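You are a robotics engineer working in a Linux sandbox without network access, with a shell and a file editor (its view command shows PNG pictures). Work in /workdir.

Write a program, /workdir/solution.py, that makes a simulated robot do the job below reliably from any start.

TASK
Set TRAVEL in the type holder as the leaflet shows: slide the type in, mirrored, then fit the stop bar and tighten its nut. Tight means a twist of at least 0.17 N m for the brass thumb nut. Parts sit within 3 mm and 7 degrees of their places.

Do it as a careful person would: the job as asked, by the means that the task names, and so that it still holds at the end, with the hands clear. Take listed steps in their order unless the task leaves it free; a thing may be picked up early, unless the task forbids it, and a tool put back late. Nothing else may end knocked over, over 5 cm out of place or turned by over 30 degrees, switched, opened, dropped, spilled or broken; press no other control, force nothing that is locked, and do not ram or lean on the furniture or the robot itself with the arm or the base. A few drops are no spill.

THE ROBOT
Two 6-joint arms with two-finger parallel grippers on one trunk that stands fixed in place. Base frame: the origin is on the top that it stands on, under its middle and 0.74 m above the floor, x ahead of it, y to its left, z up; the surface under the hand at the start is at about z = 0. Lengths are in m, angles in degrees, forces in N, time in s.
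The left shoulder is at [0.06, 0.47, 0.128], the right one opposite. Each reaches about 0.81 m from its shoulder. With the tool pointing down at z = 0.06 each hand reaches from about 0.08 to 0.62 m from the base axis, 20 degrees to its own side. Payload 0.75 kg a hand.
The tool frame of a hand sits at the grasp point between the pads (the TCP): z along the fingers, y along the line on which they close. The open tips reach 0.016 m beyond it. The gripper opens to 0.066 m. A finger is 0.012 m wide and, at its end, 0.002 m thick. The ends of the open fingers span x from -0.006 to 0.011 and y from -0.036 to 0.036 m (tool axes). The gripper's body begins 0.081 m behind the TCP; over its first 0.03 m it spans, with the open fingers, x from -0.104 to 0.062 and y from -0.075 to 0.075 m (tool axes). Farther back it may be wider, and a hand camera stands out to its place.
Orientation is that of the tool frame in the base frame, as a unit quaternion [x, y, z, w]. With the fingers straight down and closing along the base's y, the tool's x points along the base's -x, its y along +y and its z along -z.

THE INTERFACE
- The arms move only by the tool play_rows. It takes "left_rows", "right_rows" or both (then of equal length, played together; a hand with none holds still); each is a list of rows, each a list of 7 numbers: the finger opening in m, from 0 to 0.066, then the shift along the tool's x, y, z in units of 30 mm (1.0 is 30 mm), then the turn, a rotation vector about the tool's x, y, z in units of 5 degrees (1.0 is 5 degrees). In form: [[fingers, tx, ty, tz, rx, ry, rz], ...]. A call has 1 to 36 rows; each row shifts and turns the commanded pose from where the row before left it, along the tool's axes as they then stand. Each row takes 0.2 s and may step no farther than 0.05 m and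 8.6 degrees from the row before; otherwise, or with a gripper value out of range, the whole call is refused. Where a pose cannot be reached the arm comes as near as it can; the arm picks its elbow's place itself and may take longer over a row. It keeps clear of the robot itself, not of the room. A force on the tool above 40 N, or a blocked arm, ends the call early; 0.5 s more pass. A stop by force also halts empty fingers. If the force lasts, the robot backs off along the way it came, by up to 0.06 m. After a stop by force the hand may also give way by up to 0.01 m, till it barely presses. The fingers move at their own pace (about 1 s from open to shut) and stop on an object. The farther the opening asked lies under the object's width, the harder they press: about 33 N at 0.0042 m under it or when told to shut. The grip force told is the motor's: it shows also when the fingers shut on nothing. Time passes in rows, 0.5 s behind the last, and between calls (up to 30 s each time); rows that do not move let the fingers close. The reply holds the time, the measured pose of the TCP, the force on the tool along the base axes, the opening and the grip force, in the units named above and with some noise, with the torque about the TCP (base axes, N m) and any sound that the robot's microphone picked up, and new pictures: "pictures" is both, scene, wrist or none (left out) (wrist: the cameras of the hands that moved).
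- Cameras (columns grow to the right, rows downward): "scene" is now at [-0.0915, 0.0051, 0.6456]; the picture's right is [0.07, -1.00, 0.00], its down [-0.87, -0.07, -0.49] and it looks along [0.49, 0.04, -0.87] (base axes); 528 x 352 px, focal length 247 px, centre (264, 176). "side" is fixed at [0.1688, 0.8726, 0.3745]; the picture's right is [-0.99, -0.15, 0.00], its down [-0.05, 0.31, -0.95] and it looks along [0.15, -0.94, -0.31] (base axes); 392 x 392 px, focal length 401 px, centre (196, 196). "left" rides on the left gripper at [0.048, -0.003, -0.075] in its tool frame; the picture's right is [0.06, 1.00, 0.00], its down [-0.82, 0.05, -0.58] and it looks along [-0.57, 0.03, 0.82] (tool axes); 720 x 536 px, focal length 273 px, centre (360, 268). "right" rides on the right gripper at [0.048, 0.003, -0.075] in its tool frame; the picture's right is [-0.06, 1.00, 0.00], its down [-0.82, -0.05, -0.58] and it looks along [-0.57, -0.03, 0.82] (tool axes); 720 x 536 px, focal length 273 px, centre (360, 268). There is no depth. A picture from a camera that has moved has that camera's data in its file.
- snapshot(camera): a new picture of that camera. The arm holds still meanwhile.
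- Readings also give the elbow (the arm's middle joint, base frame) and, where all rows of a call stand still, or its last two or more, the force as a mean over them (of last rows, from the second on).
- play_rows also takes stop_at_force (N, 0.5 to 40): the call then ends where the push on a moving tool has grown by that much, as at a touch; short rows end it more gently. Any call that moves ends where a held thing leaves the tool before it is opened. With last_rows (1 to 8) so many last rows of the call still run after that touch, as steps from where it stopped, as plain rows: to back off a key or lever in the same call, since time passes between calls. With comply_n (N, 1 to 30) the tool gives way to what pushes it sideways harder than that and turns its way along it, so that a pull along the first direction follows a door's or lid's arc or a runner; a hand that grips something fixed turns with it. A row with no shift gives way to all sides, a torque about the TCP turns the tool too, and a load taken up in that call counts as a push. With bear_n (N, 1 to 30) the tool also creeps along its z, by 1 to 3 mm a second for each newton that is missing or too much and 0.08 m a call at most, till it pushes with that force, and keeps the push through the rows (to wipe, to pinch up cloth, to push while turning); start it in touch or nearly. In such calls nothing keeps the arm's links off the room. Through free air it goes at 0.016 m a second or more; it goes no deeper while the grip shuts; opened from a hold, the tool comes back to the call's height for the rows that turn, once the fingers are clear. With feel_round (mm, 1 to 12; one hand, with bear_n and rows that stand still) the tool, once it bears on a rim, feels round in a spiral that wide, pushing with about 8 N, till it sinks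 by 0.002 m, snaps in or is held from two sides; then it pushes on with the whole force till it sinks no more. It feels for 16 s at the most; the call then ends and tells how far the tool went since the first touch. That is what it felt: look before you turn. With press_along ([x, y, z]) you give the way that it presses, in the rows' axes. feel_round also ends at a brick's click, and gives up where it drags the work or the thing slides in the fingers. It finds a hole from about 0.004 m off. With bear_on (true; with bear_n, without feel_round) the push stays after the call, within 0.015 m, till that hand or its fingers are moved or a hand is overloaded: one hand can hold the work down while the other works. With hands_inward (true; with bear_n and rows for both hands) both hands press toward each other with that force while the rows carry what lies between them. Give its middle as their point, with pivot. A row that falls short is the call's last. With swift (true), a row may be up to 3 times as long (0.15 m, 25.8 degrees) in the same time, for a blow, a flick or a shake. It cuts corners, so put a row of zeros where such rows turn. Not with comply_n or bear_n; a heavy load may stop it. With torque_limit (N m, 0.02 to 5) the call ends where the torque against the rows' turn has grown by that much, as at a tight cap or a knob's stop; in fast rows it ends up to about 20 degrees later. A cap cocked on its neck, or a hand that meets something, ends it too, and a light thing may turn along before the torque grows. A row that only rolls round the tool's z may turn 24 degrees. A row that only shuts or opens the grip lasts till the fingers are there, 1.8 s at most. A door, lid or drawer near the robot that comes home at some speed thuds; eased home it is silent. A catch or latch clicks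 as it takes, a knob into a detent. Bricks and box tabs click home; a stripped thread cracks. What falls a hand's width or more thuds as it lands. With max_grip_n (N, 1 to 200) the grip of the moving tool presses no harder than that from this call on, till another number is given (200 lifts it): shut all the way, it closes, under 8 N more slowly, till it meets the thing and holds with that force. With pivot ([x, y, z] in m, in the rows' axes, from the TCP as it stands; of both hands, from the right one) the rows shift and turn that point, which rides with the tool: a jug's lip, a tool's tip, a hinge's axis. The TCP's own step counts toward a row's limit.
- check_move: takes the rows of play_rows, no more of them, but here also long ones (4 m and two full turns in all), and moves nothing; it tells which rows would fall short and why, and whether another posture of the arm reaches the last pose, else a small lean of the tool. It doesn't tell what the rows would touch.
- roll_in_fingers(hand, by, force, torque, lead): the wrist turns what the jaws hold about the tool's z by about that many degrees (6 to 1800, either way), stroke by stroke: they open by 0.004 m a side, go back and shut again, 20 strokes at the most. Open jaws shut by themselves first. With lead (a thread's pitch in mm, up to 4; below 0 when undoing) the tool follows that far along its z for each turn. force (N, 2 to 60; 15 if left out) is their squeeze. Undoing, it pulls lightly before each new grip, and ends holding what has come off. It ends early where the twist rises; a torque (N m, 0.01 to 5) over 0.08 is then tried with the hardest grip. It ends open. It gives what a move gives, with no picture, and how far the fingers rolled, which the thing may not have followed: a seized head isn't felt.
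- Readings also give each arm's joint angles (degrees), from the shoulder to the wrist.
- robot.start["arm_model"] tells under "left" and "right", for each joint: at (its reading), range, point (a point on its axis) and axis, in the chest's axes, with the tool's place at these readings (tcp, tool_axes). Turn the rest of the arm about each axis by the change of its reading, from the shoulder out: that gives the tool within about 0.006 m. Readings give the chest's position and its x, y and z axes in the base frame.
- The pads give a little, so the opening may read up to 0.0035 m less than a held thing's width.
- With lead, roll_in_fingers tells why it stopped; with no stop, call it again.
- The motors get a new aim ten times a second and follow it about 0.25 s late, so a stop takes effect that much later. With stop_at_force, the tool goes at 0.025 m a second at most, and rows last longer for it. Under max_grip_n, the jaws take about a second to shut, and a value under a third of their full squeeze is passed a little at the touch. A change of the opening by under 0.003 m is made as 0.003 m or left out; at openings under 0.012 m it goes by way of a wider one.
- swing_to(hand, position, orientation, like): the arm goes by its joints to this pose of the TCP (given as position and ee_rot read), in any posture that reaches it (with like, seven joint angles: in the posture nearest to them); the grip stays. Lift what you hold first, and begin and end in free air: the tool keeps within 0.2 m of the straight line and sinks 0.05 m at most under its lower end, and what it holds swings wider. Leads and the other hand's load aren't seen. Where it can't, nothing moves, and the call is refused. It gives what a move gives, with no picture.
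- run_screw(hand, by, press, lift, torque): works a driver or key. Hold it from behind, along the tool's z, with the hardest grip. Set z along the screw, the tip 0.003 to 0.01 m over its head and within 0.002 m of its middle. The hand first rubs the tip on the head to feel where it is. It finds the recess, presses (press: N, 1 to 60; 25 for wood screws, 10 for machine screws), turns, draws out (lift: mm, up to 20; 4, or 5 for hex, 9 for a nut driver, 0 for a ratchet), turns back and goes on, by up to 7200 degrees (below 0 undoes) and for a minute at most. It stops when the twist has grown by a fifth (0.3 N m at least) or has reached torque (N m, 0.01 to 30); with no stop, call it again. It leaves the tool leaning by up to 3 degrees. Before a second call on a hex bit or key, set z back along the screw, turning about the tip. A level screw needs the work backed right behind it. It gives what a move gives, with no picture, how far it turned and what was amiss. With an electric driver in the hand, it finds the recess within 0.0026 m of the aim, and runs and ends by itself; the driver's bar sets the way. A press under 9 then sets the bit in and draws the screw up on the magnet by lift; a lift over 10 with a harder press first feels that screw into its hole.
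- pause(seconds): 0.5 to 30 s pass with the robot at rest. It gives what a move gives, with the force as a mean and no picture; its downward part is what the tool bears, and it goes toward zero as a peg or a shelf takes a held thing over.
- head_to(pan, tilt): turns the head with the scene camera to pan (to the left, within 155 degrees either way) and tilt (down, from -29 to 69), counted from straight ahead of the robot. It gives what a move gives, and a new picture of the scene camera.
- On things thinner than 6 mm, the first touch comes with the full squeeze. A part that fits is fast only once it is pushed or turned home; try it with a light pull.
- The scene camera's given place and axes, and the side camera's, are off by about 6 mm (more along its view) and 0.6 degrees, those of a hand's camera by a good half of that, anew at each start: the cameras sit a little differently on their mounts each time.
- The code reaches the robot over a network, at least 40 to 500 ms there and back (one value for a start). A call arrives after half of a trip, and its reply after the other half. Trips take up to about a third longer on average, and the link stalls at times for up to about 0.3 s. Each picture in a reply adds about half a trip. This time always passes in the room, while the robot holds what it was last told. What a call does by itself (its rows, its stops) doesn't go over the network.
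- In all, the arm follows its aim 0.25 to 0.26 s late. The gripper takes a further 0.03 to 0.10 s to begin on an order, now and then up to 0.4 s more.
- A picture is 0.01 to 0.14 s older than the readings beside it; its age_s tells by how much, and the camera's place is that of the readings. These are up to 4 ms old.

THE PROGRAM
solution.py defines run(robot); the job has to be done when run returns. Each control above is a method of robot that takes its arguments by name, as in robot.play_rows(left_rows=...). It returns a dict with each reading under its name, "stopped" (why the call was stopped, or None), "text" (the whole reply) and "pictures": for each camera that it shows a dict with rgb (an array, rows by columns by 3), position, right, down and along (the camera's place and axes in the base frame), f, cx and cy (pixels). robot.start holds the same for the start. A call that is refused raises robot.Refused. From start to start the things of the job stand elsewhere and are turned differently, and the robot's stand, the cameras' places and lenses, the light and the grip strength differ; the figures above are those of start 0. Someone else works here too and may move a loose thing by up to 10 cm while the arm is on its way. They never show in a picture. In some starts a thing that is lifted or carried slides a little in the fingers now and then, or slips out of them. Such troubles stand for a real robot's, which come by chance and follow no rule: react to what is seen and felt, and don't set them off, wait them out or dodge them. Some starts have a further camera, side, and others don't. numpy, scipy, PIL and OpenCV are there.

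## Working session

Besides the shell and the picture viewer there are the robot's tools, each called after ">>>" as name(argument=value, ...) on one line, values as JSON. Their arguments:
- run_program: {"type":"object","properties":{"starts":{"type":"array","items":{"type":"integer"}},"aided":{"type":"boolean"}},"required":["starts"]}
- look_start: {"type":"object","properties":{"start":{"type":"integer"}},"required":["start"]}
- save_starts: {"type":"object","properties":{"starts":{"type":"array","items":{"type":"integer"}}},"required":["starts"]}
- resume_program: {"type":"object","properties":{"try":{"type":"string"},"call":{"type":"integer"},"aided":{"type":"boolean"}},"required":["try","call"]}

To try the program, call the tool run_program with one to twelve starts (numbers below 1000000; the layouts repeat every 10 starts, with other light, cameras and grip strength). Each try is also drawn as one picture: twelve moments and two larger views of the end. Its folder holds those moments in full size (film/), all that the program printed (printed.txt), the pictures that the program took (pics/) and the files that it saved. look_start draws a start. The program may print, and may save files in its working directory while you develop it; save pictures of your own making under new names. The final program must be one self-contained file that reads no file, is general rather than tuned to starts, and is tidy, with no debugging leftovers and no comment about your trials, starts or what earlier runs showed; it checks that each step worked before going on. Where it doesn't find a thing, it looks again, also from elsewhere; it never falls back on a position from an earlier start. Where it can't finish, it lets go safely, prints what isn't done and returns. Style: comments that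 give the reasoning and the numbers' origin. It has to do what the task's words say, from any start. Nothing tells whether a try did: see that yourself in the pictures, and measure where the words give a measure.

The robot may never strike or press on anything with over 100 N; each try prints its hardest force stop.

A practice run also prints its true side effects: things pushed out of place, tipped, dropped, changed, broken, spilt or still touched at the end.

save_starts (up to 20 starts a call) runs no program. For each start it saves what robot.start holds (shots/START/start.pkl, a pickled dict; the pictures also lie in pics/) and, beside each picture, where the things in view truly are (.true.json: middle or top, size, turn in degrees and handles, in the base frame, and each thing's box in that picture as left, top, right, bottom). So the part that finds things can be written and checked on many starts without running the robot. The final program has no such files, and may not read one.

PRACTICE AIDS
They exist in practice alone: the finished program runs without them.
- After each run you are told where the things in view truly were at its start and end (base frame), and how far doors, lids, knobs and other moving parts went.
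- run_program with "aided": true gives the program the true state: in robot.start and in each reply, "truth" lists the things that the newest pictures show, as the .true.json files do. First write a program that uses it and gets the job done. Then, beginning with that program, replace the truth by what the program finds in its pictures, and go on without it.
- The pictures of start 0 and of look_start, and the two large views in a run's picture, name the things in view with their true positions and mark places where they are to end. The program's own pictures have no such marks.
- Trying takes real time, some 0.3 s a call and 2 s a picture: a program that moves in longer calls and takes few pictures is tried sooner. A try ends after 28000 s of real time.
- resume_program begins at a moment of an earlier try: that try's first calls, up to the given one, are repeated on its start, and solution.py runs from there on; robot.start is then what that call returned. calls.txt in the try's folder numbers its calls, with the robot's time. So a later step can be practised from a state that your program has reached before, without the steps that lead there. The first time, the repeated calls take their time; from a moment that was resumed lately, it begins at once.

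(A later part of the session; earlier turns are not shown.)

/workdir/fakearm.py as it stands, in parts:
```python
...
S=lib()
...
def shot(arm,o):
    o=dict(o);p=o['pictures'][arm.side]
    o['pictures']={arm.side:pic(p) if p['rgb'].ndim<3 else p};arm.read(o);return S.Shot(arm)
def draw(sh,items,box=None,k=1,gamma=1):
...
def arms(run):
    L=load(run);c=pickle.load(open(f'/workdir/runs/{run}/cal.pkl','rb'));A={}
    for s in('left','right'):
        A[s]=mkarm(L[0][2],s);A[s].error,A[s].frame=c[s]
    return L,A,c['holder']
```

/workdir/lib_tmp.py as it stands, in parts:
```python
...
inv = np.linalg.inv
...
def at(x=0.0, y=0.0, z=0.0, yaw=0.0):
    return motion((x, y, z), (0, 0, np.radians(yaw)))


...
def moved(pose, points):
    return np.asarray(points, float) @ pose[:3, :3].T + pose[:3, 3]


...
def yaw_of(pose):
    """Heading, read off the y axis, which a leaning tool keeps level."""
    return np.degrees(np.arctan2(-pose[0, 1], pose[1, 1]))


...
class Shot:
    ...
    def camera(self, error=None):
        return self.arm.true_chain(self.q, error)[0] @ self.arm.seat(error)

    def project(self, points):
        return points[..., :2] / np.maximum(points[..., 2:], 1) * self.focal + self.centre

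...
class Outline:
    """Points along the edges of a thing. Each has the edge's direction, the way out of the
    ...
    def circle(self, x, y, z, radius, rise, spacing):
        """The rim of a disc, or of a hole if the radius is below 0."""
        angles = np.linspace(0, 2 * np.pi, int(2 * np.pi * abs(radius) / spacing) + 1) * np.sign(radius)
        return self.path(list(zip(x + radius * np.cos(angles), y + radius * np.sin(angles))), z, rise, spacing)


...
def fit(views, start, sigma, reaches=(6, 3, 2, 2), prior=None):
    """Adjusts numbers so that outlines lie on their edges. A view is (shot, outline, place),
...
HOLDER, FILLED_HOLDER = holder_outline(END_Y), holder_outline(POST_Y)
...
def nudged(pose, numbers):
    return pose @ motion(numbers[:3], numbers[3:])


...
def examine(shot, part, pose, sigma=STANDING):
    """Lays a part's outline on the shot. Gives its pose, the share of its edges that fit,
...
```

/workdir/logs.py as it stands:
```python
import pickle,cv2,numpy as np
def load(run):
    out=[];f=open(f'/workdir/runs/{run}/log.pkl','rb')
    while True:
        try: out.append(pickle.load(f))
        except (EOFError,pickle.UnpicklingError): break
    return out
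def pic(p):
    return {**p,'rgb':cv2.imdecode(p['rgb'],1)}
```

View /workdir/v/a.png

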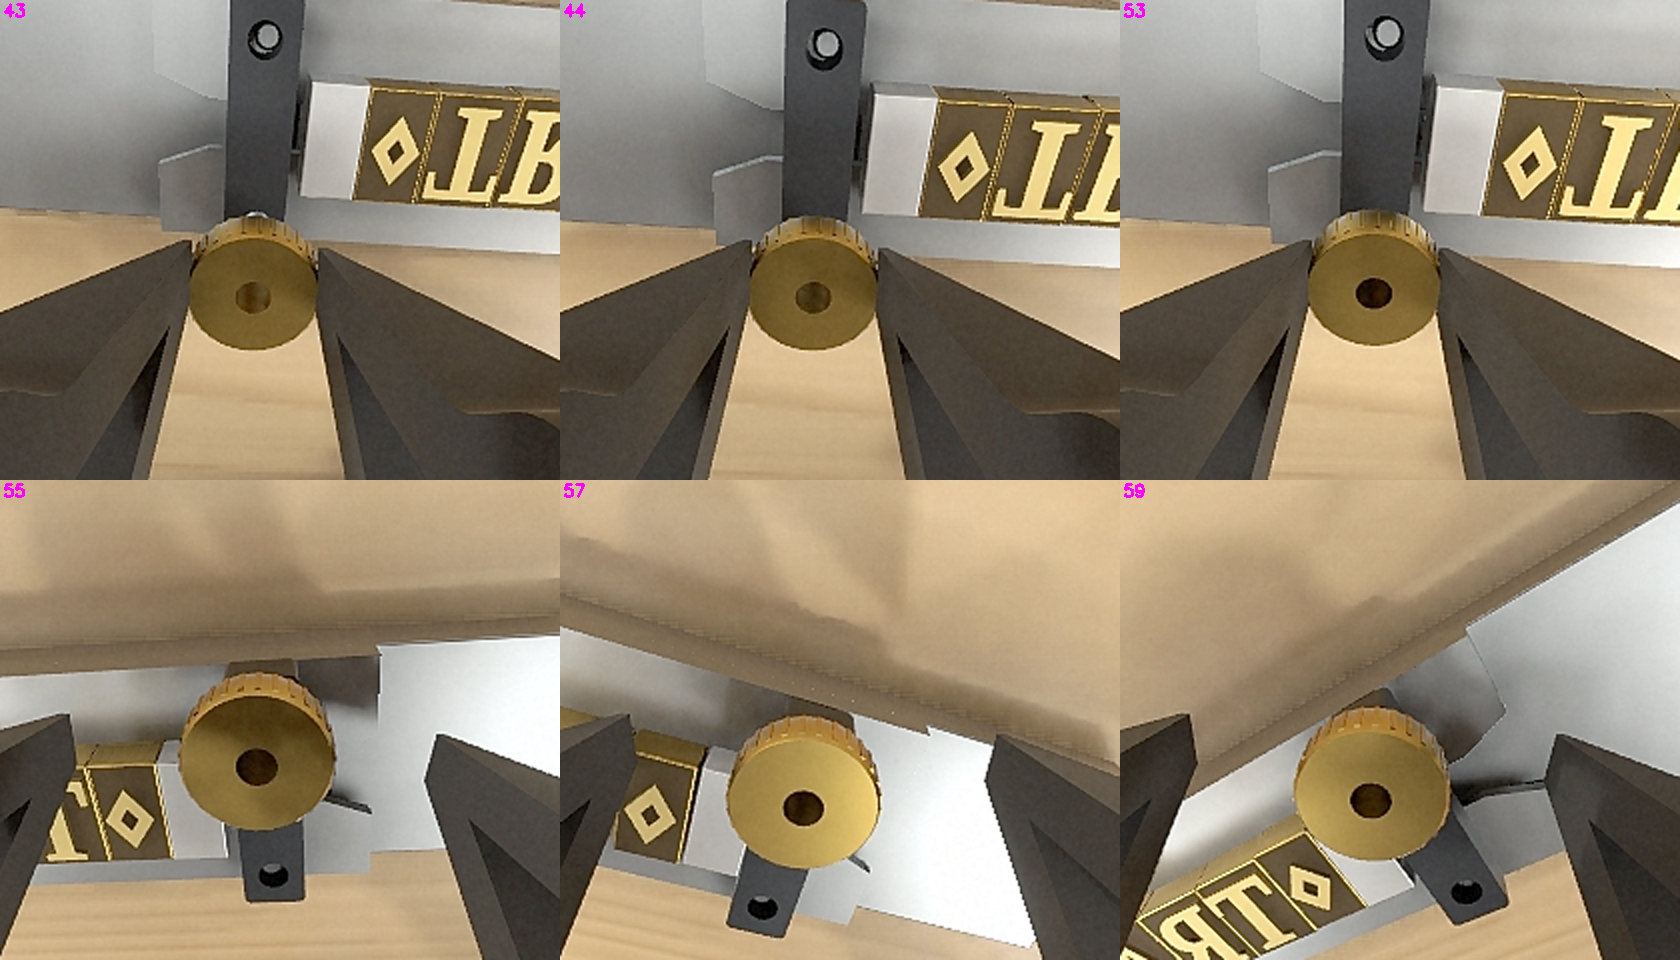

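```bash
cd /workdir && cat exp/r1.py; sed -n 1,140p runs/014_start3/printed.txt | cut -c1-170
```

```text
def run(robot):
    job=resumed(robot)
    job.known=[(BAR,at(340.66,-25,4,88)),(NUT,at(280.4,-50.4,4,0))]
    job.track_holder(job.left)
    job.set_bar()
    a=job.left
    held,place=job.fetch(NUT,at(POST_X,POST_Y,RAILS+BAR.top,90))
    held=job.thread(NUT,held,place,3.1)
    def tr():
        a.look();T=job.robot.last.get('truth',[])
        return [(t['name'][-4:],t['centre'],t['yaw']) for t in T if 'nut' in t['name'] or 'holder' in t['name']]
    def st(*x): note(*x,'tw %.3f lag %.2f j7 %.1f w %.1f g %.1f'%(a.twist(),np.degrees(a.q-a.aim)[5],np.degrees(a.q[5]),a.width,a.reply['left_grip_force']),job.local(a.pose@motion((-3,0,0))),a.reply['left_contact_force'],a.reply['stopped'])
    for k in range(11):
        done=False
        for c in range(3 if k<7 else 18):
            a.roll(90 if k<7 else 15,pace=8 if k<7 else 3,rest=2)
            if k in(0,3) or k>=7: st(k,c)
            if abs(a.twist())>.12: done=True;break
        if done: break
        a.set_fingers(34);note(tr())
        a.roll(-270);st('back')
        g=job.holder@down(POST_X,POST_Y,40,90)@motion((3,0,0));a.settle(g,.6)
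        a.set_fingers(0,rest=6,max_grip_n=8);st('grip')
    note(tr())
    a.set_fingers(0,rest=6,max_grip_n=200);st('hard')
    for c in range(25):
        a.roll(1.5,rest=2);st(c)
        if c%3==0:note(tr())
        if abs(a.twist())>.55:break
    a.set_fingers(34);st('open');note(tr())
   1       holder [0.45 1.52] -0.03 0.98 156
   3    look left stop bar [ 0.59  0.19 -0.9 ] -0.0 0.96
   4       track stop bar [ 0.26 -0.06  0.01] [-0.05  0.    0.18] 1.0
   5       settle 0 [-0.57 -0.11  0.57] [0.13 0.11 0.01]
   6    width -0.3999999999999986 22.4
   8       holder [-0.42 -0.93] 0.06 0.79 177
   8       track stop bar [1.42 0.14 0.29] [ 0.21  0.64 -0.4 ] 0.96
   9       holder [ 0.12 -1.38] -0.0 0.73 162
   9       track stop bar [-0.05  0.18  0.23] [ 0.36  0.1  -0.06] 0.96
  15       settle 5 [ 1.2  -0.44  0.66] [-0.07 -0.06 -0.03]
  15    thread 20.0 [ 1.2  -0.44  0.66] [2.6, -4.5, -1.0]
  21       settle 5 [-0.13 -0.75  0.07] [-0.15  0.02 -0.03]
  21    thread 18.5 [-0.13 -0.75  0.07] [-2.8, 2.4, 1.3]
  22       settle 0 [-0.33 -0.81 -1.35] [-0.07 -0.06 -0.19]
  22    thread 17.0 [-0.33 -0.81 -1.35] [-0.7, 1.6, 5.6]
  23       settle 0 [-0.54 -0.91 -2.55] [-0.07 -0.06 -0.28]
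  23    thread 15.5 [-0.54 -0.91 -2.55] [-0.6, 3.6, 8.1]
  24       settle 0 [-0.17 -0.46 -1.85] [-0.16  0.03 -0.21]
  24    thread 14.0 [-0.17 -0.46 -1.85] [0.6, 1.4, 1.8]
  25       settle 0 [-0.36 -0.97  3.19] [-0.23 -0.2  -0.08]
  25    thread 12.5 [-0.36 -0.97  3.19] [0.4, 1.8, 2.6]
  26       settle 0 [-0.4  -1.    1.82] [-0.24 -0.04 -0.  ]
  26    thread 11.0 [-0.4  -1.    1.82] [-0.2, 1.3, -2.1]
  27       settle 0 [ 0.16 -0.85  0.41] [-0.    0.05 -0.01]
  27    thread 9.5 [ 0.16 -0.85  0.41] [0.9, -1.6, -2.1]
  28       settle 0 [ 0.26 -0.85 -1.19] [-0.    0.05 -0.01]
  28    thread 8.0 [ 0.26 -0.85 -1.19] [-0.9, 3.9, 0.4]
  29       settle 0 [-0.28 -1.04  1.19] [-0.4  -0.2  -0.02]
  29    thread 6.5 [-0.28 -1.04  1.19] [-3.5, 5.8, 0.6]
  30       settle 0 [-0.34 -0.92  0.09] [-0.25 -0.03 -0.03]
  30    thread 5.0 [-0.34 -0.92  0.09] [2.1, -1.0, -0.1]
  31       settle 0 [ 0.03 -1.18  0.17] [-0.08 -0.02  0.04]
  31    thread 3.5 [ 0.03 -1.18  0.17] [0.5, 2.3, 1.1]
  32       settle 0 [ 0.17 -1.17  1.16] [-0.41 -0.19  0.04]
  32    thread 2.0 [ 0.17 -1.17  1.16] [-4.2, 5.9, 0.9]
  33       settle 0 [ 0.17 -1.17 -0.34] [-0.41 -0.19  0.04]
  33    thread 0.5 [ 0.17 -1.17 -0.34] [1.1, 1.8, -0.6]
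  34       settle 0 [ 0.05 -1.16 -1.73] [-0.32 -0.1   0.2 ]
  34    thread -1.0 [ 0.05 -1.16 -1.73] [-2.8, 5.5, 10.0]
  35       settle 0 [-0.44 -1.08 -2.14] [-0.01  0.08  0.18]
  35    thread -2.5 [-0.44 -1.08 -2.14] [-0.6, 5.1, 11.4]
  38       track stop bar [-0.34 -1.88  0.27] [-0.02 -0.04  0.56] 0.82
  40    look left thumb nut [0.45 2.43 2.88] 0.0 0.88
  41       track thumb nut [-0.73  0.24 -0.11] [ 0.02  0.04 -0.  ] 0.89
  43       settle 1 [0.58 0.26 0.38] [ 0.34 -0.13 -0.  ]
  44    width -1.1000000000000014 23.3
  46       holder [-0.1   1.97] -0.07 0.8 160
  46       track thumb nut [-0.59  0.18  0.02] [ 1.87  3.64 -0.12] 0.97
  48       holder [ 0.02 -0.01] 0.07 0.69 122
  48       track thumb nut [ 0.6  -0.31 -0.7 ] [-1.28 -0.4  -0.01] 0.93
  54       settle 5 [-0.29  0.67 -0.12] [ 0.01  0.   -0.18]
  54    thread 10.0 [-0.29  0.67 -0.12] [3.0, -4.3, -2.3]
  60       settle 5 [-0.34  0.6  -1.41] [0.17 0.17 0.07]
  60    thread 8.5 [-0.34  0.6  -1.41] [1.4, -2.3, 10.4]
  61       settle 0 [-0.34  0.6  -2.81] [0.17 0.17 0.06]
  61    thread 7.0 [-0.34  0.6  -2.81] [0.5, 1.3, 12.0]
  62       settle 0 [-0.18  0.9  -3.31] [ 0.24  0.25 -0.02]
  62    thread 5.5 [-0.18  0.9  -3.31] [-1.8, 1.6, 11.6]
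  64 0 0 tw 0.071 lag 0.26 j7 55.8 w 23.1 g 23.5 [ 17.01 -43.19  45.26] [-2.3, 4.4, 10.8] None
  65 0 1 tw 0.070 lag 0.26 j7 -34.3 w 22.9 g 23.1 [ 19.28 -40.82  44.26] [-1.8, 2.5, 10.4] None
  66 0 2 tw 0.098 lag 0.15 j7 -124.4 w 23.1 g 23.2 [ 21.08 -42.71  43.25] [0.7, 0.4, 6.4] None
  68 [(' nut', [0.349, 0.139, 0.044], 2.0), ('lder', [0.33, 0.183, 0.02], -90.0)]
  69 back tw -0.046 lag -0.32 j7 145.2 w 34.0 g 0.0 [ 16.84 -40.52  37.56] [-1.1, 1.1, 0.8] None
  70       settle 1 [0.36 0.23 0.34] [ 0.27 -0.14  0.07]
  71 grip tw 0.029 lag -0.31 j7 142.2 w 24.4 g 6.7 [ 18.97 -42.36  40.33] [1.5, -2.5, 0.4] None
  76 [(' nut', [0.349, 0.14, 0.044], 111.0), ('lder', [0.33, 0.183, 0.02], -90.0)]
  77 back tw -0.062 lag -0.64 j7 141.8 w 34.5 g 0.0 [ 19.3  -41.83  41.13] [1.0, -1.9, -0.2] None
  84       settle 7 [0.06 0.3  0.72] [ 0.01  0.25 -0.01]
  85 grip tw 0.050 lag -0.13 j7 143.0 w 24.4 g 7.0 [ 18.69 -43.47  39.06] [2.7, -2.0, 0.0] None
  90 [(' nut', [0.348, 0.14, 0.043], -143.0), ('lder', [0.329, 0.183, 0.02], -90.0)]
  91 back tw -0.058 lag -0.46 j7 142.7 w 34.3 g 0.0 [ 16.5  -43.22  38.39] [0.3, 0.5, -0.7] None
  94       settle 3 [ 0.05  0.45 -0.22] [ 0.02 -0.08 -0.16]
  95 grip tw -0.040 lag 0.01 j7 142.8 w 24.4 g 6.4 [ 18.19 -42.98  40.6 ] [4.2, -3.0, -0.9] None
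  96 3 0 tw 0.049 lag 0.12 j7 52.9 w 24.4 g 6.7 [ 17.89 -42.68  40.41] [3.7, -4.1, 0.1] None
  97 3 1 tw 0.049 lag -0.03 j7 -37.2 w 23.6 g 7.0 [ 18.31 -40.76  40.52] [2.5, -1.7, 0.2] None
  98 3 2 tw 0.064 lag 0.06 j7 -127.1 w 23.6 g 6.5 [ 19.39 -42.5   40.83] [2.3, -1.5, -0.4] None
 100 [(' nut', [0.347, 0.14, 0.042], -33.0), ('lder', [0.328, 0.183, 0.02], -91.0)]
 101 back tw -0.060 lag -0.73 j7 142.1 w 34.5 g 0.0 [ 17.74 -41.91  41.52] [1.3, -0.1, -1.1] None
 103       settle 2 [-0.25 -0.34 -0.12] [ 0.03 -0.07  0.  ]
 104 grip tw -0.043 lag -0.68 j7 142.7 w 24.4 g 6.8 [ 17.27 -42.82  41.13] [-0.2, -3.3, -0.7] None
 109 [(' nut', [0.347, 0.14, 0.042], 73.0), ('lder', [0.329, 0.183, 0.02], -91.0)]
 110 back tw -0.048 lag -0.80 j7 142.6 w 34.5 g 0.1 [ 19.69 -40.79  42.96] [0.2, 0.4, -1.2] None
 113       settle 3 [ 0.45 -0.14  0.71] [-0.23  0.    0.08]
 114 grip tw -0.021 lag -0.28 j7 142.7 w 24.4 g 6.7 [ 17.22 -43.42  39.27] [-4.8, 2.9, 2.1] None
 119 [(' nut', [0.347, 0.14, 0.041], -179.0), ('lder', [0.329, 0.183, 0.02], -90.0)]
 120 back tw -0.051 lag -0.80 j7 142.2 w 34.5 g 0.0 [ 20.95 -43.89  39.04] [-0.4, 0.9, 0.5] None
 128       settle 7 [0.98 1.06 0.95] [ 0.1  -0.15  0.16]
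 129 grip tw 0.059 lag -0.10 j7 142.7 w 24.4 g 7.1 [ 17.25 -44.31  38.68] [-3.7, 4.0, 2.7] None
 134 [(' nut', [0.347, 0.14, 0.04], -72.0), ('lder', [0.329, 0.183, 0.02], -90.0)]
 135 back tw -0.007 lag -0.62 j7 142.1 w 33.4 g 0.1 [ 20.63 -43.94  38.74] [-2.6, 3.1, -0.3] None
 139       settle 4 [ 0.04 -0.38 -0.5 ] [-0.06  0.01  0.  ]
 140 grip tw -0.040 lag -0.32 j7 142.5 w 24.6 g 6.5 [ 17.37 -43.32  41.73] [-2.9, 2.7, 0.4] None
 141 7 0 tw -0.058 lag -0.53 j7 127.3 w 24.0 g 5.9 [ 16.58 -44.78  42.04] [0.1, -1.3, 0.1] None
 142 7 1 tw 0.059 lag 0.14 j7 113.0 w 23.6 g 6.6 [ 16.17 -44.78  42.34] [-1.6, 0.6, -0.7] None
 143 7 2 tw 0.077 lag 0.33 j7 98.2 w 23.4 g 6.5 [ 15.78 -44.53  42.22] [-1.9, 0.6, -0.7] None
 144 7 3 tw 0.067 lag 0.22 j7 83.1 w 23.4 g 6.9 [ 15.42 -44.04  42.25] [-1.6, 1.8, -0.8] None
 145 7 4 tw 0.077 lag 0.39 j7 68.3 w 23.4 g 6.7 [ 15.52 -43.49  42.53] [-3.0, 2.7, 0.1] None
 146 7 5 tw 0.104 lag 0.21 j7 53.1 w 23.4 g 7.0 [ 15.6  -42.91  42.84] [-3.6, 1.9, -0.1] None
 147 7 6 tw 0.057 lag -0.24 j7 37.6 w 23.4 g 6.8 [ 16.05 -42.32  42.76] [-2.2, 2.1, -0.1] None
 148 7 7 tw 0.118 lag 0.16 j7 23.0 w 23.4 g 6.5 [ 16.83 -42.57  43.21] [-1.9, 3.0, 0.1] None
 149 7 8 tw 0.031 lag -0.29 j7 7.6 w 23.6 g 6.3 [ 17.13 -42.72  43.52] [-2.8, 3.6, -0.2] None
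 150 7 9 tw 0.060 lag -0.07 j7 -7.2 w 23.6 g 6.5 [ 17.52 -42.53  43.82] [-3.1, 3.7, -4.1] None
 151 7 10 tw 0.060 lag -0.37 j7 -22.5 w 23.6 g 6.6 [ 17.66 -42.73  43.91] [-2.2, 3.5, -3.7] None
 152 7 11 tw 0.067 lag -0.12 j7 -37.3 w 23.4 g 6.5 [ 17.66 -42.95  44.01] [-0.9, 0.2, -3.1] None
 153 7 12 tw 0.113 lag 0.07 j7 -52.1 w 23.6 g 6.6 [ 17.63 -42.95  44.02] [-1.0, 0.1, -1.7] None
 154 7 13 tw 0.055 lag -0.25 j7 -67.4 w 23.6 g 6.7 [ 17.54 -42.95  44.02] [-1.7, 1.5, -2.7] None
 155 7 14 tw 0.036 lag 0.05 j7 -82.1 w 23.6 g 6.6 [ 17.55 -42.94  44.01] [-1.5, -0.1, -1.7] None
 156 7 15 tw 0.030 lag -0.46 j7 -97.6 w 23.4 g 6.6 [ 17.55 -42.86  44.02] [-3.0, 3.3, -3.2] None
 157 7 16 tw 0.046 lag -0.40 j7 -112.5 w 23.4 g 6.8 [ 17.74 -42.77  44.02] [-3.0, 2.0, -2.2] None
 158 7 17 tw 0.059 lag -0.13 j7 -127.3 w 23.4 g 6.4 [ 18.08 -42.88  44.11] [-2.2, 2.7, -2.6] None
 160 [(' nut', [0.348, 0.139, 0.039], 37.0), ('lder', [0.329, 0.183, 0.02], -90.0)]
 161 back tw -0.019 lag -0.63 j7 142.2 w 34.3 g 0.1 [ 21.02 -44.34  45.83] [-0.4, 0.7, -1.3] None
 164       settle 3 [-0.24 -0.27 -0.2 ] [-0.05  0.01  0.33]
 165 grip tw -0.029 lag -0.63 j7 142.5 w 24.4 g 6.7 [ 17.6  -42.74  41.09] [3.1, -2.7, -0.5] None
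 166 8 0 tw 0.058 lag -0.23 j7 127.9 w 24.4 g 6.4 [ 17.62 -42.74  41.08] [1.6, -2.2, 0.0] None
 167 8 1 tw 0.042 lag -0.37 j7 112.7 w 24.4 g 5.9 [ 17.72 -42.62  41.17] [0.2, -0.4, -0.1] None
 168 8 2 tw 0.053 lag -0.38 j7 97.7 w 24.4 g 6.6 [ 17.72 -42.74  41.28] [1.7, -0.4, 0.2] None
 169 8 3 tw 0.011 lag -0.15 j7 83.0 w 24.4 g 7.5 [ 17.49 -42.85  41.39] [0.2, 0.8, -0.3] None
 170 8 4 tw 0.013 lag -0.45 j7 67.7 w 23.6 g 5.9 [ 16.77 -43.03  41.2 ] [0.4, 0.3, -0.3] None
 171 8 5 tw 0.075 lag 0.16 j7 53.3 w 23.4 g 6.4 [ 17.13 -42.91  41.27] [2.7, 0.1, 0.0] None
 172 8 6 tw 0.052 lag -0.26 j7 37.9 w 23.4 g 6.8 [ 17.1  -42.8   41.28] [1.1, 0.7, 0.4] None
 173 8 7 tw 0.041 lag -0.36 j7 22.8 w 23.4 g 6.8 [ 17.08 -42.61  41.28] [0.5, -0.5, 0.2] None
 174 8 8 tw 0.084 lag -0.09 j7 8.0 w 23.4 g 6.6 [ 17.18 -42.27  41.47] [-0.5, 0.0, 0.1] None
 175 8 9 tw 0.128 lag 0.43 j7 -6.4 w 23.8 g 7.3 [ 16.95 -41.65  41.58] [0.2, 0.9, -0.1] None
 176 [(' nut', [0.348, 0.139, 0.039], -85.0), ('lder', [0.329, 0.183, 0.02], -90.0)]
 177 hard tw 0.068 lag -0.23 j7 -7.1 w 23.4 g 22.4 [ 16.95 -41.65  41.58] [1.0, -0.6, 0.6] None
 178 0 tw 0.168 lag 0.08 j7 -8.3 w 23.4 g 21.9 [ 16.96 -41.62  41.56] [2.1, -0.4, 0.4] None
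 179 [(' nut', [0.348, 0.139, 0.039], -87.0), ('lder', [0.329, 0.183, 0.02], -90.0)]
 180 1 tw 0.143 lag 0.05 j7 -9.8 w 23.4 g 22.6 [ 16.93 -41.66  41.58] [1.6, 0.0, -0.5] None
 181 2 tw 0.142 lag 0.09 j7 -11.3 w 23.4 g 21.9 [ 17.04 -41.56  41.58] [0.8, 0.3, -0.6] None
 182 3 tw 0.187 lag 0.15 j7 -12.7 w 23.4 g 21.5 [ 17.03 -41.61  41.59] [2.0, 0.0, -0.5] None
 183 [(' nut', [0.348, 0.139, 0.039], -91.0), ('lder', [0.329, 0.183, 0.02], -90.0)]
 184 4 tw 0.201 lag 0.83 j7 -13.6 w 23.4 g 21.9 [ 17.05 -41.57  41.58] [1.1, -0.5, 0.5] None
 185 5 tw 0.209 lag 0.21 j7 -15.7 w 23.4 g 21.3 [ 17.02 -41.37  41.59] [1.7, 0.5, 0.6] None
 186 6 tw 0.245 lag 0.65 j7 -16.7 w 23.6 g 22.1 [ 17.04 -41.14  41.58] [1.4, -0.2, 0.4] None
 187 [(' nut', [0.348, 0.139, 0.039], -94.0), ('lder', [0.329, 0.183, 0.02], -90.0)]
 188 7 tw 0.275 lag 0.50 j7 -18.4 w 23.6 g 22.8 [ 16.94 -41.05  41.48] [1.0, 0.1, 2.7] None
 189 8 tw 0.192 lag 0.03 j7 -20.4 w 23.6 g 22.4 [ 16.92 -40.75  41.48] [-0.3, 1.6, -0.3] None
 190 9 tw 0.245 lag 0.62 j7 -21.3 w 23.6 g 22.5 [ 16.92 -40.55  41.48] [1.0, 0.7, 1.0] None
 191 [(' nut', [0.348, 0.139, 0.039], -95.0), ('lder', [0.329, 0.183, 0.02], -90.0)]
```

```bash
cd /workdir && cat > t17.py <<'EOF'
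from fakearm import *
import cv2,sys
run=sys.argv[1];L,A,H=arms(run);a=A['left']
ims=[]
for i in map(int,sys.argv[2].split(',')):
    sh=shot(a,L[i][2]);M=np.linalg.inv(sh.camera())@H
    n,q=S.fit([(sh,S.FILLED_HOLDER,lambda n:S.nudged(M,n))],np.zeros(6),np.r_[2,2,.01,1e-4,1e-4,.01],(8,4,2));print(i,n,q)
    M=S.nudged(M,n)
    o=S.Outline().circle(19,-43,39,3,(0,0),1).circle(-19,-43,30,2.5,(0,0),1)
    ims.append(draw(sh,[(S.FILLED_HOLDER.points,M),(o.points,M)],(230,0,490,280),3.2,.7))
cv2.imwrite('v/a.png',np.hstack(ims))
EOF
python t17.py 014_start3 8,9
```

```text
8 [ 0.03  0.59 -0.   -0.    0.    0.  ] [(np.float64(0.7991071428571429), 179)]
9 [ 0.16 -0.76 -0.   -0.    0.    0.  ] [(np.float64(0.7207207207207207), 160)]
```

View /workdir/v/a.png

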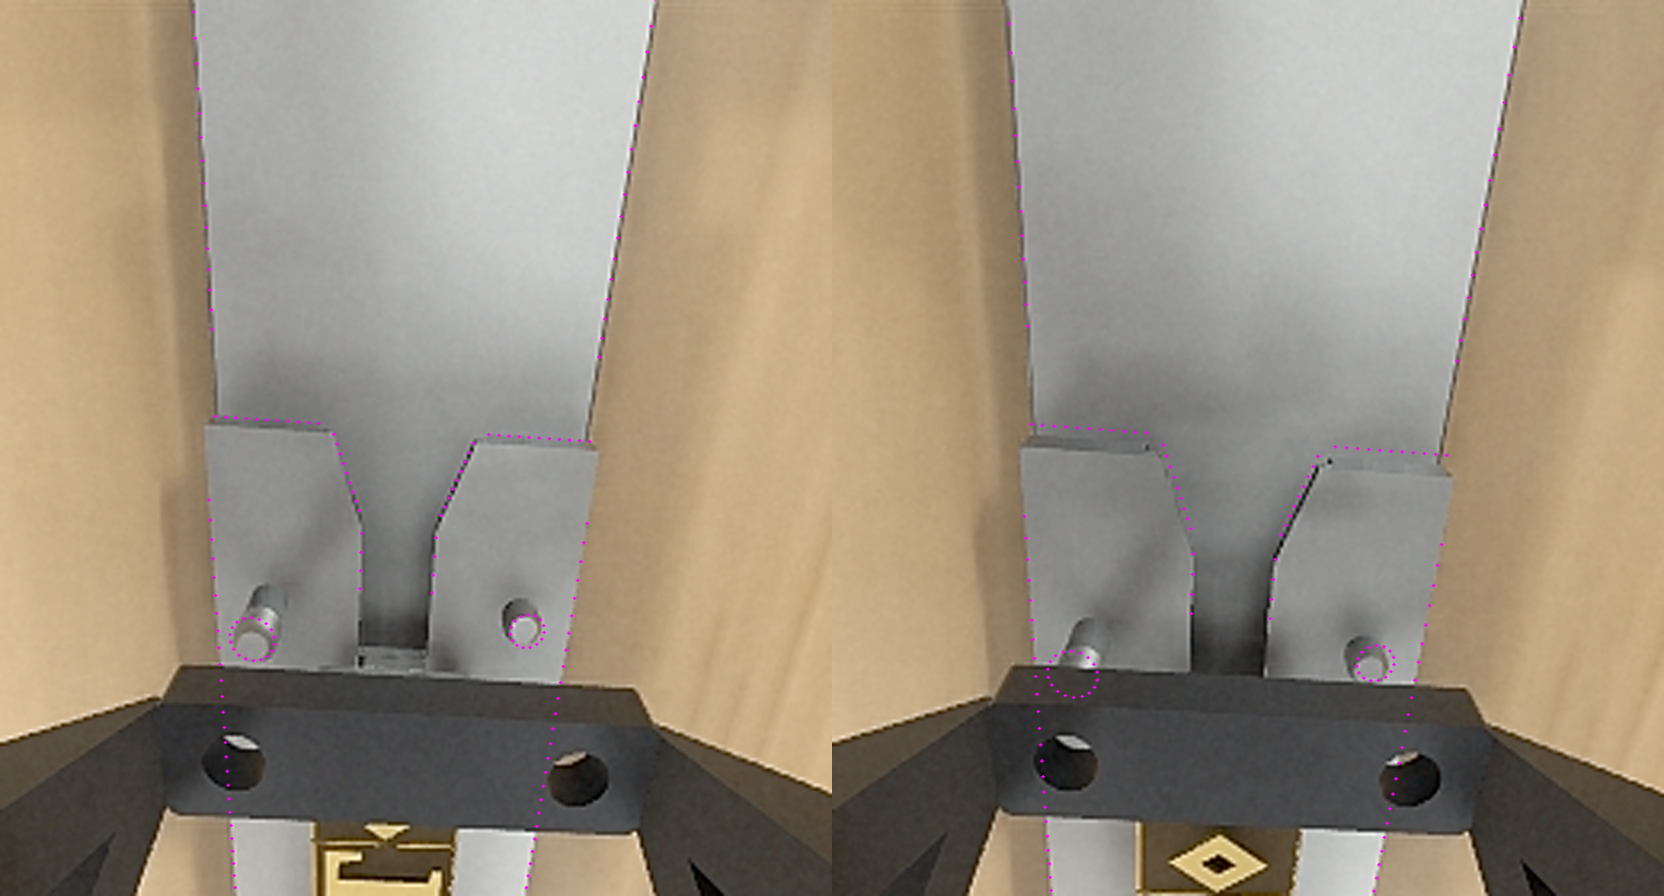

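```bash
cd /workdir && grep -n "" runs/010_start3/printed.txt | tail -22 | cut -c1-150; cat > t18.py <<'EOF'
from fakearm import *
import cv2,sys
run='010_start3';L,A,H=arms(run);a=A['left']
idx=[i for i,(n,k,o,t) in enumerate(L) if 'left' in o.get('pictures',{})]
print(idx[-14:])
for i in idx[-14:]:
    sh=shot(a,L[i][2]);P=np.linalg.inv(H)@a.pose;print(i,P[:3,3],round(S.yaw_of(P)),round(a.width))
EOF
python t18.py
```

```text
253:  File "<frozen runpy>", line 203, in _run_module_as_main
254:  File "<frozen runpy>", line 88, in _run_code
257:  File "solution.py", line 1045, in run
258:    try: job.run()
259:         ~~~~~~~^^
260:  File "solution.py", line 1021, in run
261:    self.set_bar()
262:    ~~~~~~~~~~~~^^
263:  File "solution.py", line 977, in set_bar
264:    held = self.thread(BAR, held, place, 21)
265:  File "solution.py", line 971, in thread
266:    arm.look()  # DEV
267:    ~~~~~~~~^^
268:  File "solution.py", line 281, in look
269:    self.read(self.robot.snapshot(camera=self.side))
270:    ~~~~~~~~~^^^^^^^^^^^^^^^^^^^^^^^^^^^^^^^^^^^^^^^
271:  File "solution.py", line 190, in read
272:    turn = Rotation.from_quat(reply[self.side + "_ee_rot"]).as_rotvec()
273:                              ~~~~~^^^^^^^^^^^^^^^^^^^^^^^
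274:KeyError: 'left_ee_rot'
[262, 266, 280, 287, 288, 290, 291, 292, 293, 294, 295, 299, 300, 308]
262 [-152.55 -221.35   28.66] -1 30
266 [  1.83 -97.27  61.88] 0 11
280 [  0.24 -40.65  26.18] 0 15
287 [ 0.09 -1.81 34.12] 0 66
288 [-0.01 -0.88 34.3 ] 0 66
290 [  3.22 -57.21  54.74] 90 65
291 [  0.97 -37.12  54.24] 0 65
292 [  2.85 -26.73  56.08] -90 65
293 [ 19.95 -50.43  51.21] 45 65
294 [  24.68 -199.38   64.19] -1 65
295 [  22.77 -202.63   21.54] -1 65
299 [  1.66 -39.06  59.81] 90 54
300 [ -0.25 -40.52  49.65] 90 54Traceback (most recent call last):
  File "/workdir/t18.py", line 7, in <module>
    sh=shot(a,L[i][2]);P=np.linalg.inv(H)@a.pose;print(i,P[:3,3],round(S.yaw_of(P)),round(a.width))
  File "/workdir/fakearm.py", line 14, in shot
    o['pictures']={arm.side:pic(p) if p['rgb'].ndim<3 else p};arm.read(o);return S.Shot(arm)
                                                              ~~~~~~~~^^^
  File "/workdir/lib_tmp.py", line 191, in read
    turn = Rotation.from_quat(reply[self.side + "_ee_rot"]).as_rotvec()
                              ~~~~~^^^^^^^^^^^^^^^^^^^^^^^
KeyError: 'left_ee_rot'
```

```bash
cd /workdir && cat > t18.py <<'EOF'
from fakearm import *
import cv2,sys
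run='010_start3';L,A,H=arms(run);a=A['left']
ims=[]
for i in (290,291,292,293,299):
    sh=shot(a,L[i][2]);M=np.linalg.inv(sh.camera())@H
    n,q=S.fit([(sh,S.FILLED_HOLDER,lambda n:S.nudged(M,n))],np.zeros(6),np.r_[2,2,.01,1e-4,1e-4,.01],(8,4,2));print(i,n,q)
    if i==291: M0=n
for i in (290,291,292,293,299):
    sh=shot(a,L[i][2]);M=S.nudged(np.linalg.inv(sh.camera())@H,M0)
    row=[]
    for x,z,r in((19,39,2.2),(-19,30,2)):
        o=S.Outline().circle(x,-43,z,r,(0,0),1).circle(x,-43,21,2.6,(0,0),2)
        c=sh.project(S.moved(M,[x,-43,z-4]))
        row.append(draw(sh,[(o.points,M)],(c[0]-21,c[1]-26,c[0]+21,c[1]+26),8,.9)[:400,:328])
    ims.append(np.vstack(row))
cv2.imwrite('v/a.png',np.hstack(ims))
EOF
python t18.py
```

```text
290 [-0.04  1.52 -0.   -0.   -0.   -0.  ] [(np.float64(0.9604743083003953), 243)]
291 [0.13 1.38 0.   0.   0.   0.  ] [(np.float64(0.8446601941747572), 174)]
292 [ 0.15  1.56 -0.    0.    0.    0.  ] [(np.float64(0.8547486033519553), 153)]
293 [ 0.44  1.55  0.   -0.   -0.   -0.  ] [(np.float64(0.98125), 157)]
299 [-0.16  0.58 -0.   -0.   -0.    0.  ] [(np.float64(0.78125), 175)]
```

View /workdir/v/a.png

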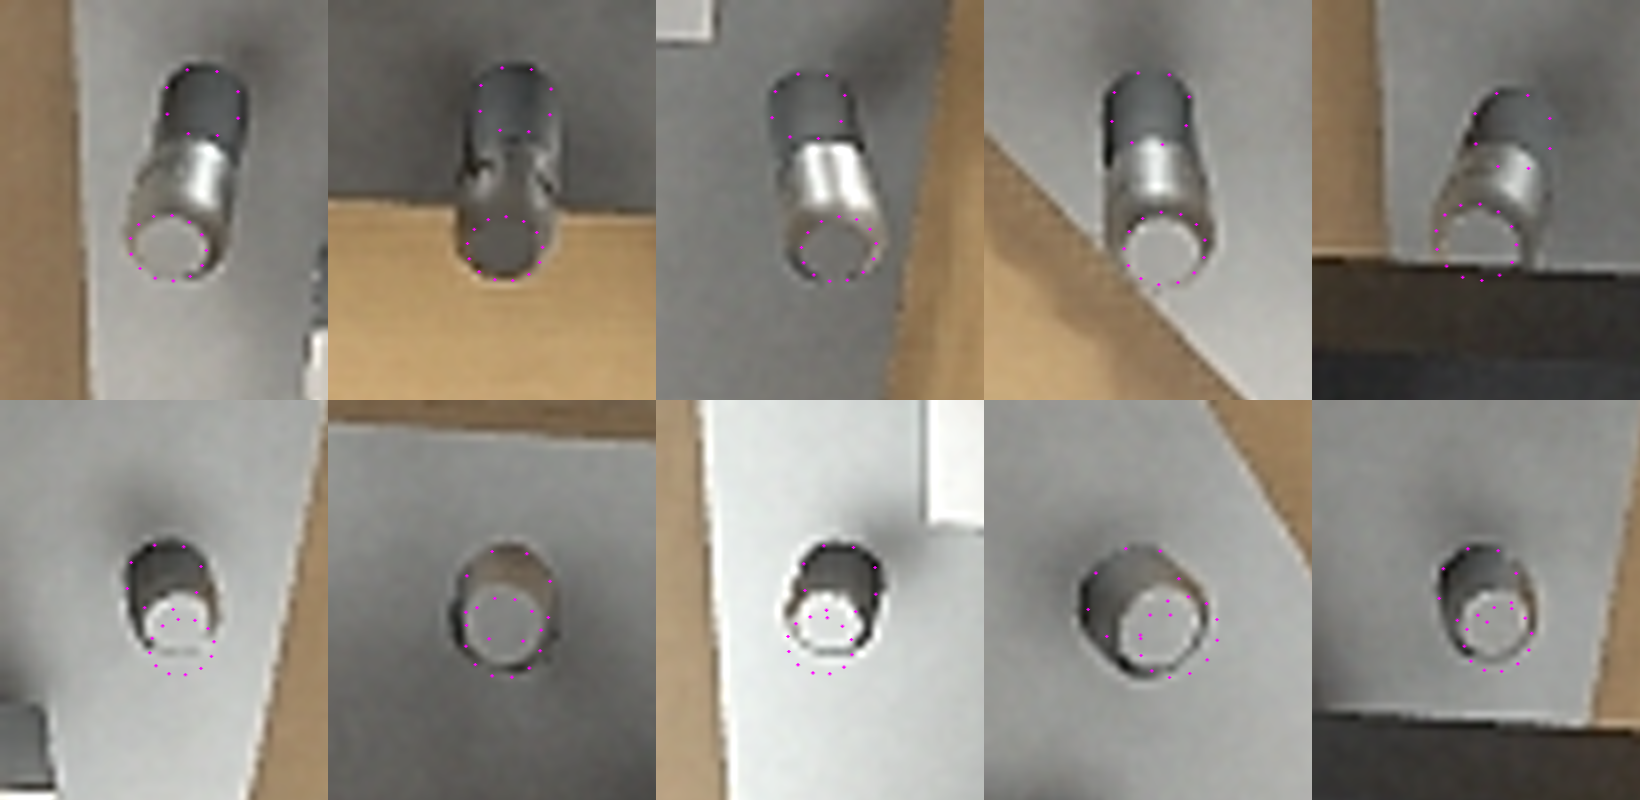

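```bash
cd /workdir && cut -c1-140 runs/010_start3/printed.txt | head -120; cut -c1-140 runs/010_start4/printed.txt | head -60
```

```text
  11 cal left [322.93 177.37] -0.7375094713839104 [1.   0.96 0.9  0.95 0.87 0.89 0.98 0.97 0.96 0.99]
  19 cal right [315.64 190.04] 0.8047486772461335 [1.   1.   0.99 1.   1.   1.   0.99]
  21 found E [296.14 408.81   4.43] -18 0.99
  21 found V [249.12 476.21   4.68] -18 0.96
  21 found ornament [311.7  455.79   4.15] 163 1.0
  22 found R [359.37 387.81   3.84] -18 1.0
  22 found T [374.68 435.33   4.7 ] -18 0.96
  26 found spacer [168.59 -44.18   7.72] -2 1.0
  26 found thumb nut [280.44 -47.26   7.4 ] 0 0.98
  27 found stop bar [341.82 -22.42   1.97] 88 0.9
  28 found ornament [277.9    4.28   4.19] -1 0.94
  28 found L [223.04   6.47   1.74] -2 0.96
  28 found A [168.38   8.05   2.96] -2 0.93
  28 == ornament
  30    look left ornament [-0.05  0.05 -0.01] -0.4 1.0
  31       track ornament [-0.27  0.45 -0.36] [ 0.    0.   -0.52] 1.0
  33       settle 1 [0.55 0.55 0.14] [-0.02 -0.17  0.02]
  34    width -1.0 22.7
  35       holder [0.14 0.02] -0.07 0.95 140
  35       track ornament [-0.73  0.94 -0.04] [-0.28  1.    0.38] 1.0
  38       settle 2 [-0.08 -0.45  0.48] [-0.12 -0.11 -0.11]
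  39    down [-1.28 -0.23  0.02]
  41    released [-0.93 -0.25 -0.3 ] -0.3999999999999986
  42       slide [-1.65  0.28 -0.77]
  43       slide [-0.12  1.   -0.57]
  44       slide [0.24 0.11 0.63]
  45       slide [-1.42 -0.05 -0.08]
  46       slide [-0.65 -1.19  0.23]
  47       slide [1.64 1.12 0.48]
  48       slide [-0.36  0.    0.54]
  49       slide [-1.98  0.18  0.24]
  50       slide [-0.67  0.31 -0.87]
  51       slide [-0.04  0.57 -0.07]
  52       slide [-0.03  0.43 -0.32]
  52       holder [0.41 0.14] 0.1 0.99 67
  52       track ornament [ 0.12 -0.51  0.44] [ 0.   -0.01  0.41] 1.0
  59    push [-0.1   0.23 -0.41] [1.9, -3.1, -0.6]
  59       holder [-0.34 -0.09] -0.1 0.95 52
  59       track ornament [ 0.2  -0.23  0.83] [-0.   -0.   -0.14] 1.0
  60 == L
  61    look left L [ 0.7  -1.64  1.69] -0.2 0.95
  62       track L [-0.13 -0.1   0.13] [ 0.01 -0.   -0.16] 0.96
  63       settle 0 [-0.4  -0.2  -0.84] [0.09 0.02 0.14]
  64    width -1.5000000000000018 22.9
  65       holder [0.07 0.07] 0.03 0.94 134
  65       track L [0.88 0.5  0.04] [ 0.36 -2.77 -0.31] 0.93
  66       settle 0 [-0.34 -0.19 -0.16] [-0.05 -0.27 -0.16]
  67    down [-0.17 -0.09 -1.24]
  69    released [ 0.14  0.01 -1.44] 0.10000000000000142
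  70       slide [ 0.72  0.68 -0.67]
  71       slide [0.85 0.4  0.13]
  72       slide [-0.29  0.1  -0.6 ]
  73       slide [-0.08  0.64 -0.49]
  74       slide [-0.21 -0.16 -0.28]
  75       slide [ 0.26  0.22 -0.07]
  76       slide [-0.43 -0.57  0.46]
  77       slide [ 0.28  0.65 -0.36]
  78       slide [-0.69 -0.18  0.26]
  79       slide [-1.03  1.26 -0.06]
  80       slide [-0.22  0.19 -0.64]
  80       holder [-0.03  0.39] 0.13 0.95 71
  80       track L [-0.43 -1.18  1.48] [-0.02 -0.03  0.19] 0.89
  87    push [-0.91 -0.11  0.34] [2.4, -3.4, -1.6]
  87       holder [0.27 0.01] -0.06 0.97 63
  87       track L [-0.57 -0.21  1.19] [-0.01 -0.01  0.17] 0.98
  88 == E
  89    look left E [ 0.12 -0.52  0.35] -0.4 0.95
  90       track E [-0.08 -0.03 -0.16] [0.   0.04 0.08] 0.97
  92       settle 1 [-0.55  0.27  0.24] [-0.03  0.02  0.11]
  93    width -0.8999999999999986 23.0
  94       holder [-0.24 -0.61] 0.02 0.95 138
  94       track E [-0.77  0.39  0.61] [0.41 1.46 0.15] 0.95
  98       settle 3 [ 0.37 -0.66 -0.12] [-0.11 -0.23 -0.14]
  99    down [-0.95  0.24 -1.76]
 101    released [-0.3   0.01 -1.88] -0.3999999999999986
 102       slide [-0.4   1.04 -0.1 ]
 103       slide [-0.98 -0.05 -0.93]
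 104       slide [-0.73  1.78 -1.06]
 105       slide [-0.75  0.12 -0.87]
 106       slide [-0.18 -0.63 -0.18]
 107       slide [-0.33 -0.08  0.23]
 108       slide [0.14 0.42 0.5 ]
 109       slide [-0.63  1.16 -0.62]
 110       slide [ 0.6  -0.06 -0.44]
 111       slide [-0.23  0.63 -0.41]
 111       holder [-0.02  0.71] -0.02 1.0 83
 111       track E [-0.38 -1.31  1.42] [0.02 0.01 0.16] 0.9
 118    push [ 0.06  0.99 -0.52] [1.9, -2.8, -1.0]
 118       holder [-0.01 -0.11] -0.02 0.96 75
 118       track E [-0.88 -0.82  1.51] [0.02 0.05 0.25] 0.96
 119    push [ 0.58 -0.12 -0.42] [2.2, -4.3, -1.3]
 119       holder [-0.03 -0.13] 0.05 0.97 75
 119       track E [-0.89  0.24  1.3 ] [0.02 0.04 0.08] 0.97
 120 == V
 121    look left V [-0.37 -0.17  0.23] -0.0 0.98
 122       track V [-0.13  0.01  0.08] [ 0.   -0.    0.08] 0.96
 124       settle 1 [ 0.41  0.54 -0.32] [0.04 0.24 0.35]
 125    width -0.7999999999999972 23.1
 126       holder [ 0.36 -0.02] -0.06 0.93 138
 126       track V [-0.42 -0.05  0.24] [ 0.53  1.15 -0.03] 1.0
 128       settle 1 [-0.61  0.37  0.25] [ 0.01  0.1  -0.15]
 129    down [-0.77  0.57 -1.44]
 131    released [-0.87  0.57 -1.44] -0.29999999999999716
 132       slide [-0.19 -0.31 -0.3 ]
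 133       slide [-0.9  -0.9   1.32]
 134       slide [ 0.15  1.31 -0.48]
 135       slide [-0.29  0.47 -0.48]
 136       slide [-0.38 -0.82 -1.47]
 137       slide [ 1.05  0.34 -0.21]
 138       slide [-0.88  0.25  0.15]
 139       slide [ 0.24  0.97 -0.14]
 140       slide [ 0.19 -0.06 -0.43]
 140       holder [-0.51  0.61] 0.07 0.98 85
 140       track V [-0.52 -0.58  1.26] [0.   0.01 0.13] 0.98
 147    push [-0.29  0.71  0.06] [2.7, -3.6, -1.1]
 147       holder [ 0.05 -0.42] -0.07 0.98 89
 147       track V [-0.47  0.04  1.25] [-0.01  0.01  0.11] 0.98
 148 == A
 149    look left A [-0.6  -1.    0.75] -0.1 0.98
 150       track A [ 0.18  0.04 -0.39] [-0.02 -0.    0.25] 0.99
  11 cal left [339.12 139.95] 1.1621312992939983 [0.96 0.91 0.83 0.83 0.81 0.85 0.96 0.98 0.85 0.97]
  19 cal right [341.67 128.35] -0.8166428543465047 [1.   1.   0.99 0.91 1.   1.   1.  ]
  21 found V [260.02 385.95   4.09] 7 0.97
  22 found T [390.37 401.31   4.07] 7 0.99
  22 found ornament [325.48 393.19   4.2 ] 9 0.98
  24 found E [331.63 344.01   4.52] 7 0.98
  24 found R [396.67 352.     3.48] 7 1.0
  26 found spacer [ 261.08 -125.06    3.75] 3 1.0
  26 found L [313.56 -72.65   4.63] 3 1.0
  26 found A [258.2  -75.59   3.99] 4 0.98
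  27 found thumb nut [ 377.35 -119.16    8.75] 0 1.0
  27 found ornament [370.75 -69.4    4.01] 3 1.0
  27 found stop bar [434.06 -90.47   4.14] 93 0.99
  27 == ornament
cpu 18.866060101
Traceback (most recent call last):
  File "solution.py", line 1045, in run
    try: job.run()
         ~~~~~~~^^
  File "solution.py", line 1017, in run
    self.set_type(part, y - part.half[1])
    ~~~~~~~~~~~~~^^^^^^^^^^^^^^^^^^^^^^^^
  File "solution.py", line 989, in set_type
    held, place = self.fetch(part, at(0, STAGE_Y, LANDING))
                  ~~~~~~~~~~^^^^^^^^^^^^^^^^^^^^^^^^^^^^^^^
  File "solution.py", line 942, in fetch
    arm, held, goal = self.pick(part, pose, place)
                      ~~~~~~~~~^^^^^^^^^^^^^^^^^^^
  File "solution.py", line 900, in pick
    raise Trouble("the %s is not where it was" % part.name)
<run_path>.Trouble: the ornament is not where it was
```

```bash
cd /workdir && cat > t19.py <<'EOF'
from fakearm import *
import cv2,sys
run='016_start3';L,A,H=arms(run);a=A['left']
def shots(run):
    L,A,H=arms(run);a=A['left'];last=None
    for i,(n,k,o,t) in enumerate(L):
        if 'left_position' in o: last=o
        if 'left' in o.get('pictures',{}) and i:
            yield i,shot(a,{**last,'pictures':o['pictures']}),H,a
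if __name__=='__main__':
  ims=[]
  for run,want in (('016_start3',(3,107,202)),('014_start3',(40,41,160,176,48))):
    for i,sh,H,a in shots(run):
        if i not in want: continue
        M=np.linalg.inv(sh.camera())@H
        P=np.linalg.inv(H)@a.pose
        if i in (40,41): N=np.linalg.inv(sh.camera())@S.at(280.4,-49,4)
        elif i==48: N=M@S.at(19,-43,43)
        else:
            n,q=S.fit([(sh,S.FILLED_HOLDER,lambda n:S.nudged(M,n))],np.zeros(6),np.r_[2,2,.01,1e-4,1e-4,.01],(8,4,2));M=S.nudged(M,n)
            N=M@S.at(19,-43,31)
        p,share,like=S.examine(sh,S.NUT,sh.camera()@N);d=np.linalg.inv(sh.camera()@N)@p;print(run,i,P[:3,3],round(S.yaw_of(P)),d[:3,3],share,like)
        o=S.Outline().circle(0,0,16,11.5,(0,0),2).circle(0,0,16,3,(0,0),1)
        c=sh.project(S.moved(N,[0,0,12]))
        ims.append(draw(sh,[(o.points,N)],(c[0]-50,c[1]-50,c[0]+50,c[1]+50),4,.8)[:396,:396])
  cv2.imwrite('v/a.png',np.vstack([np.hstack(ims[:4]),np.hstack(ims[4:8])]))
EOF
python t19.py
```

```text
016_start3 3 [ 22.5  -43.62  61.24] 0 [-0.58 -0.18  1.28] 0.8181818181818182 1.0
016_start3 107 [ 19.85 -40.83  61.15] 0 [-0.35 -0.09  0.91] 0.8181818181818182 1.0
016_start3 202 [ 17.18 -41.38  38.32] -42 [-0.24  0.03  0.53] 0.8636363636363636 1.0
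014_start3 40 [ -42.61 -226.15   61.88] 0 [0.45 1.04 2.88] 0.8636363636363636 1.0
014_start3 41 [ -39.69 -225.38   26.91] 1 [-0.2   1.27  2.63] 0.875 1.0
014_start3 48 [ 19.52 -45.99  50.17] 90 [ 0.38  0.55 -0.77] 0.8873239436619719 1.0
014_start3 160 [ 22.26 -42.92  44.19] -180 [0.43 0.17 1.22] 0.875 1.0
014_start3 176 [ 15.51 -37.88  41.58] -59 [-0.08  0.95  0.27] 0.9054054054054054 1.0
```

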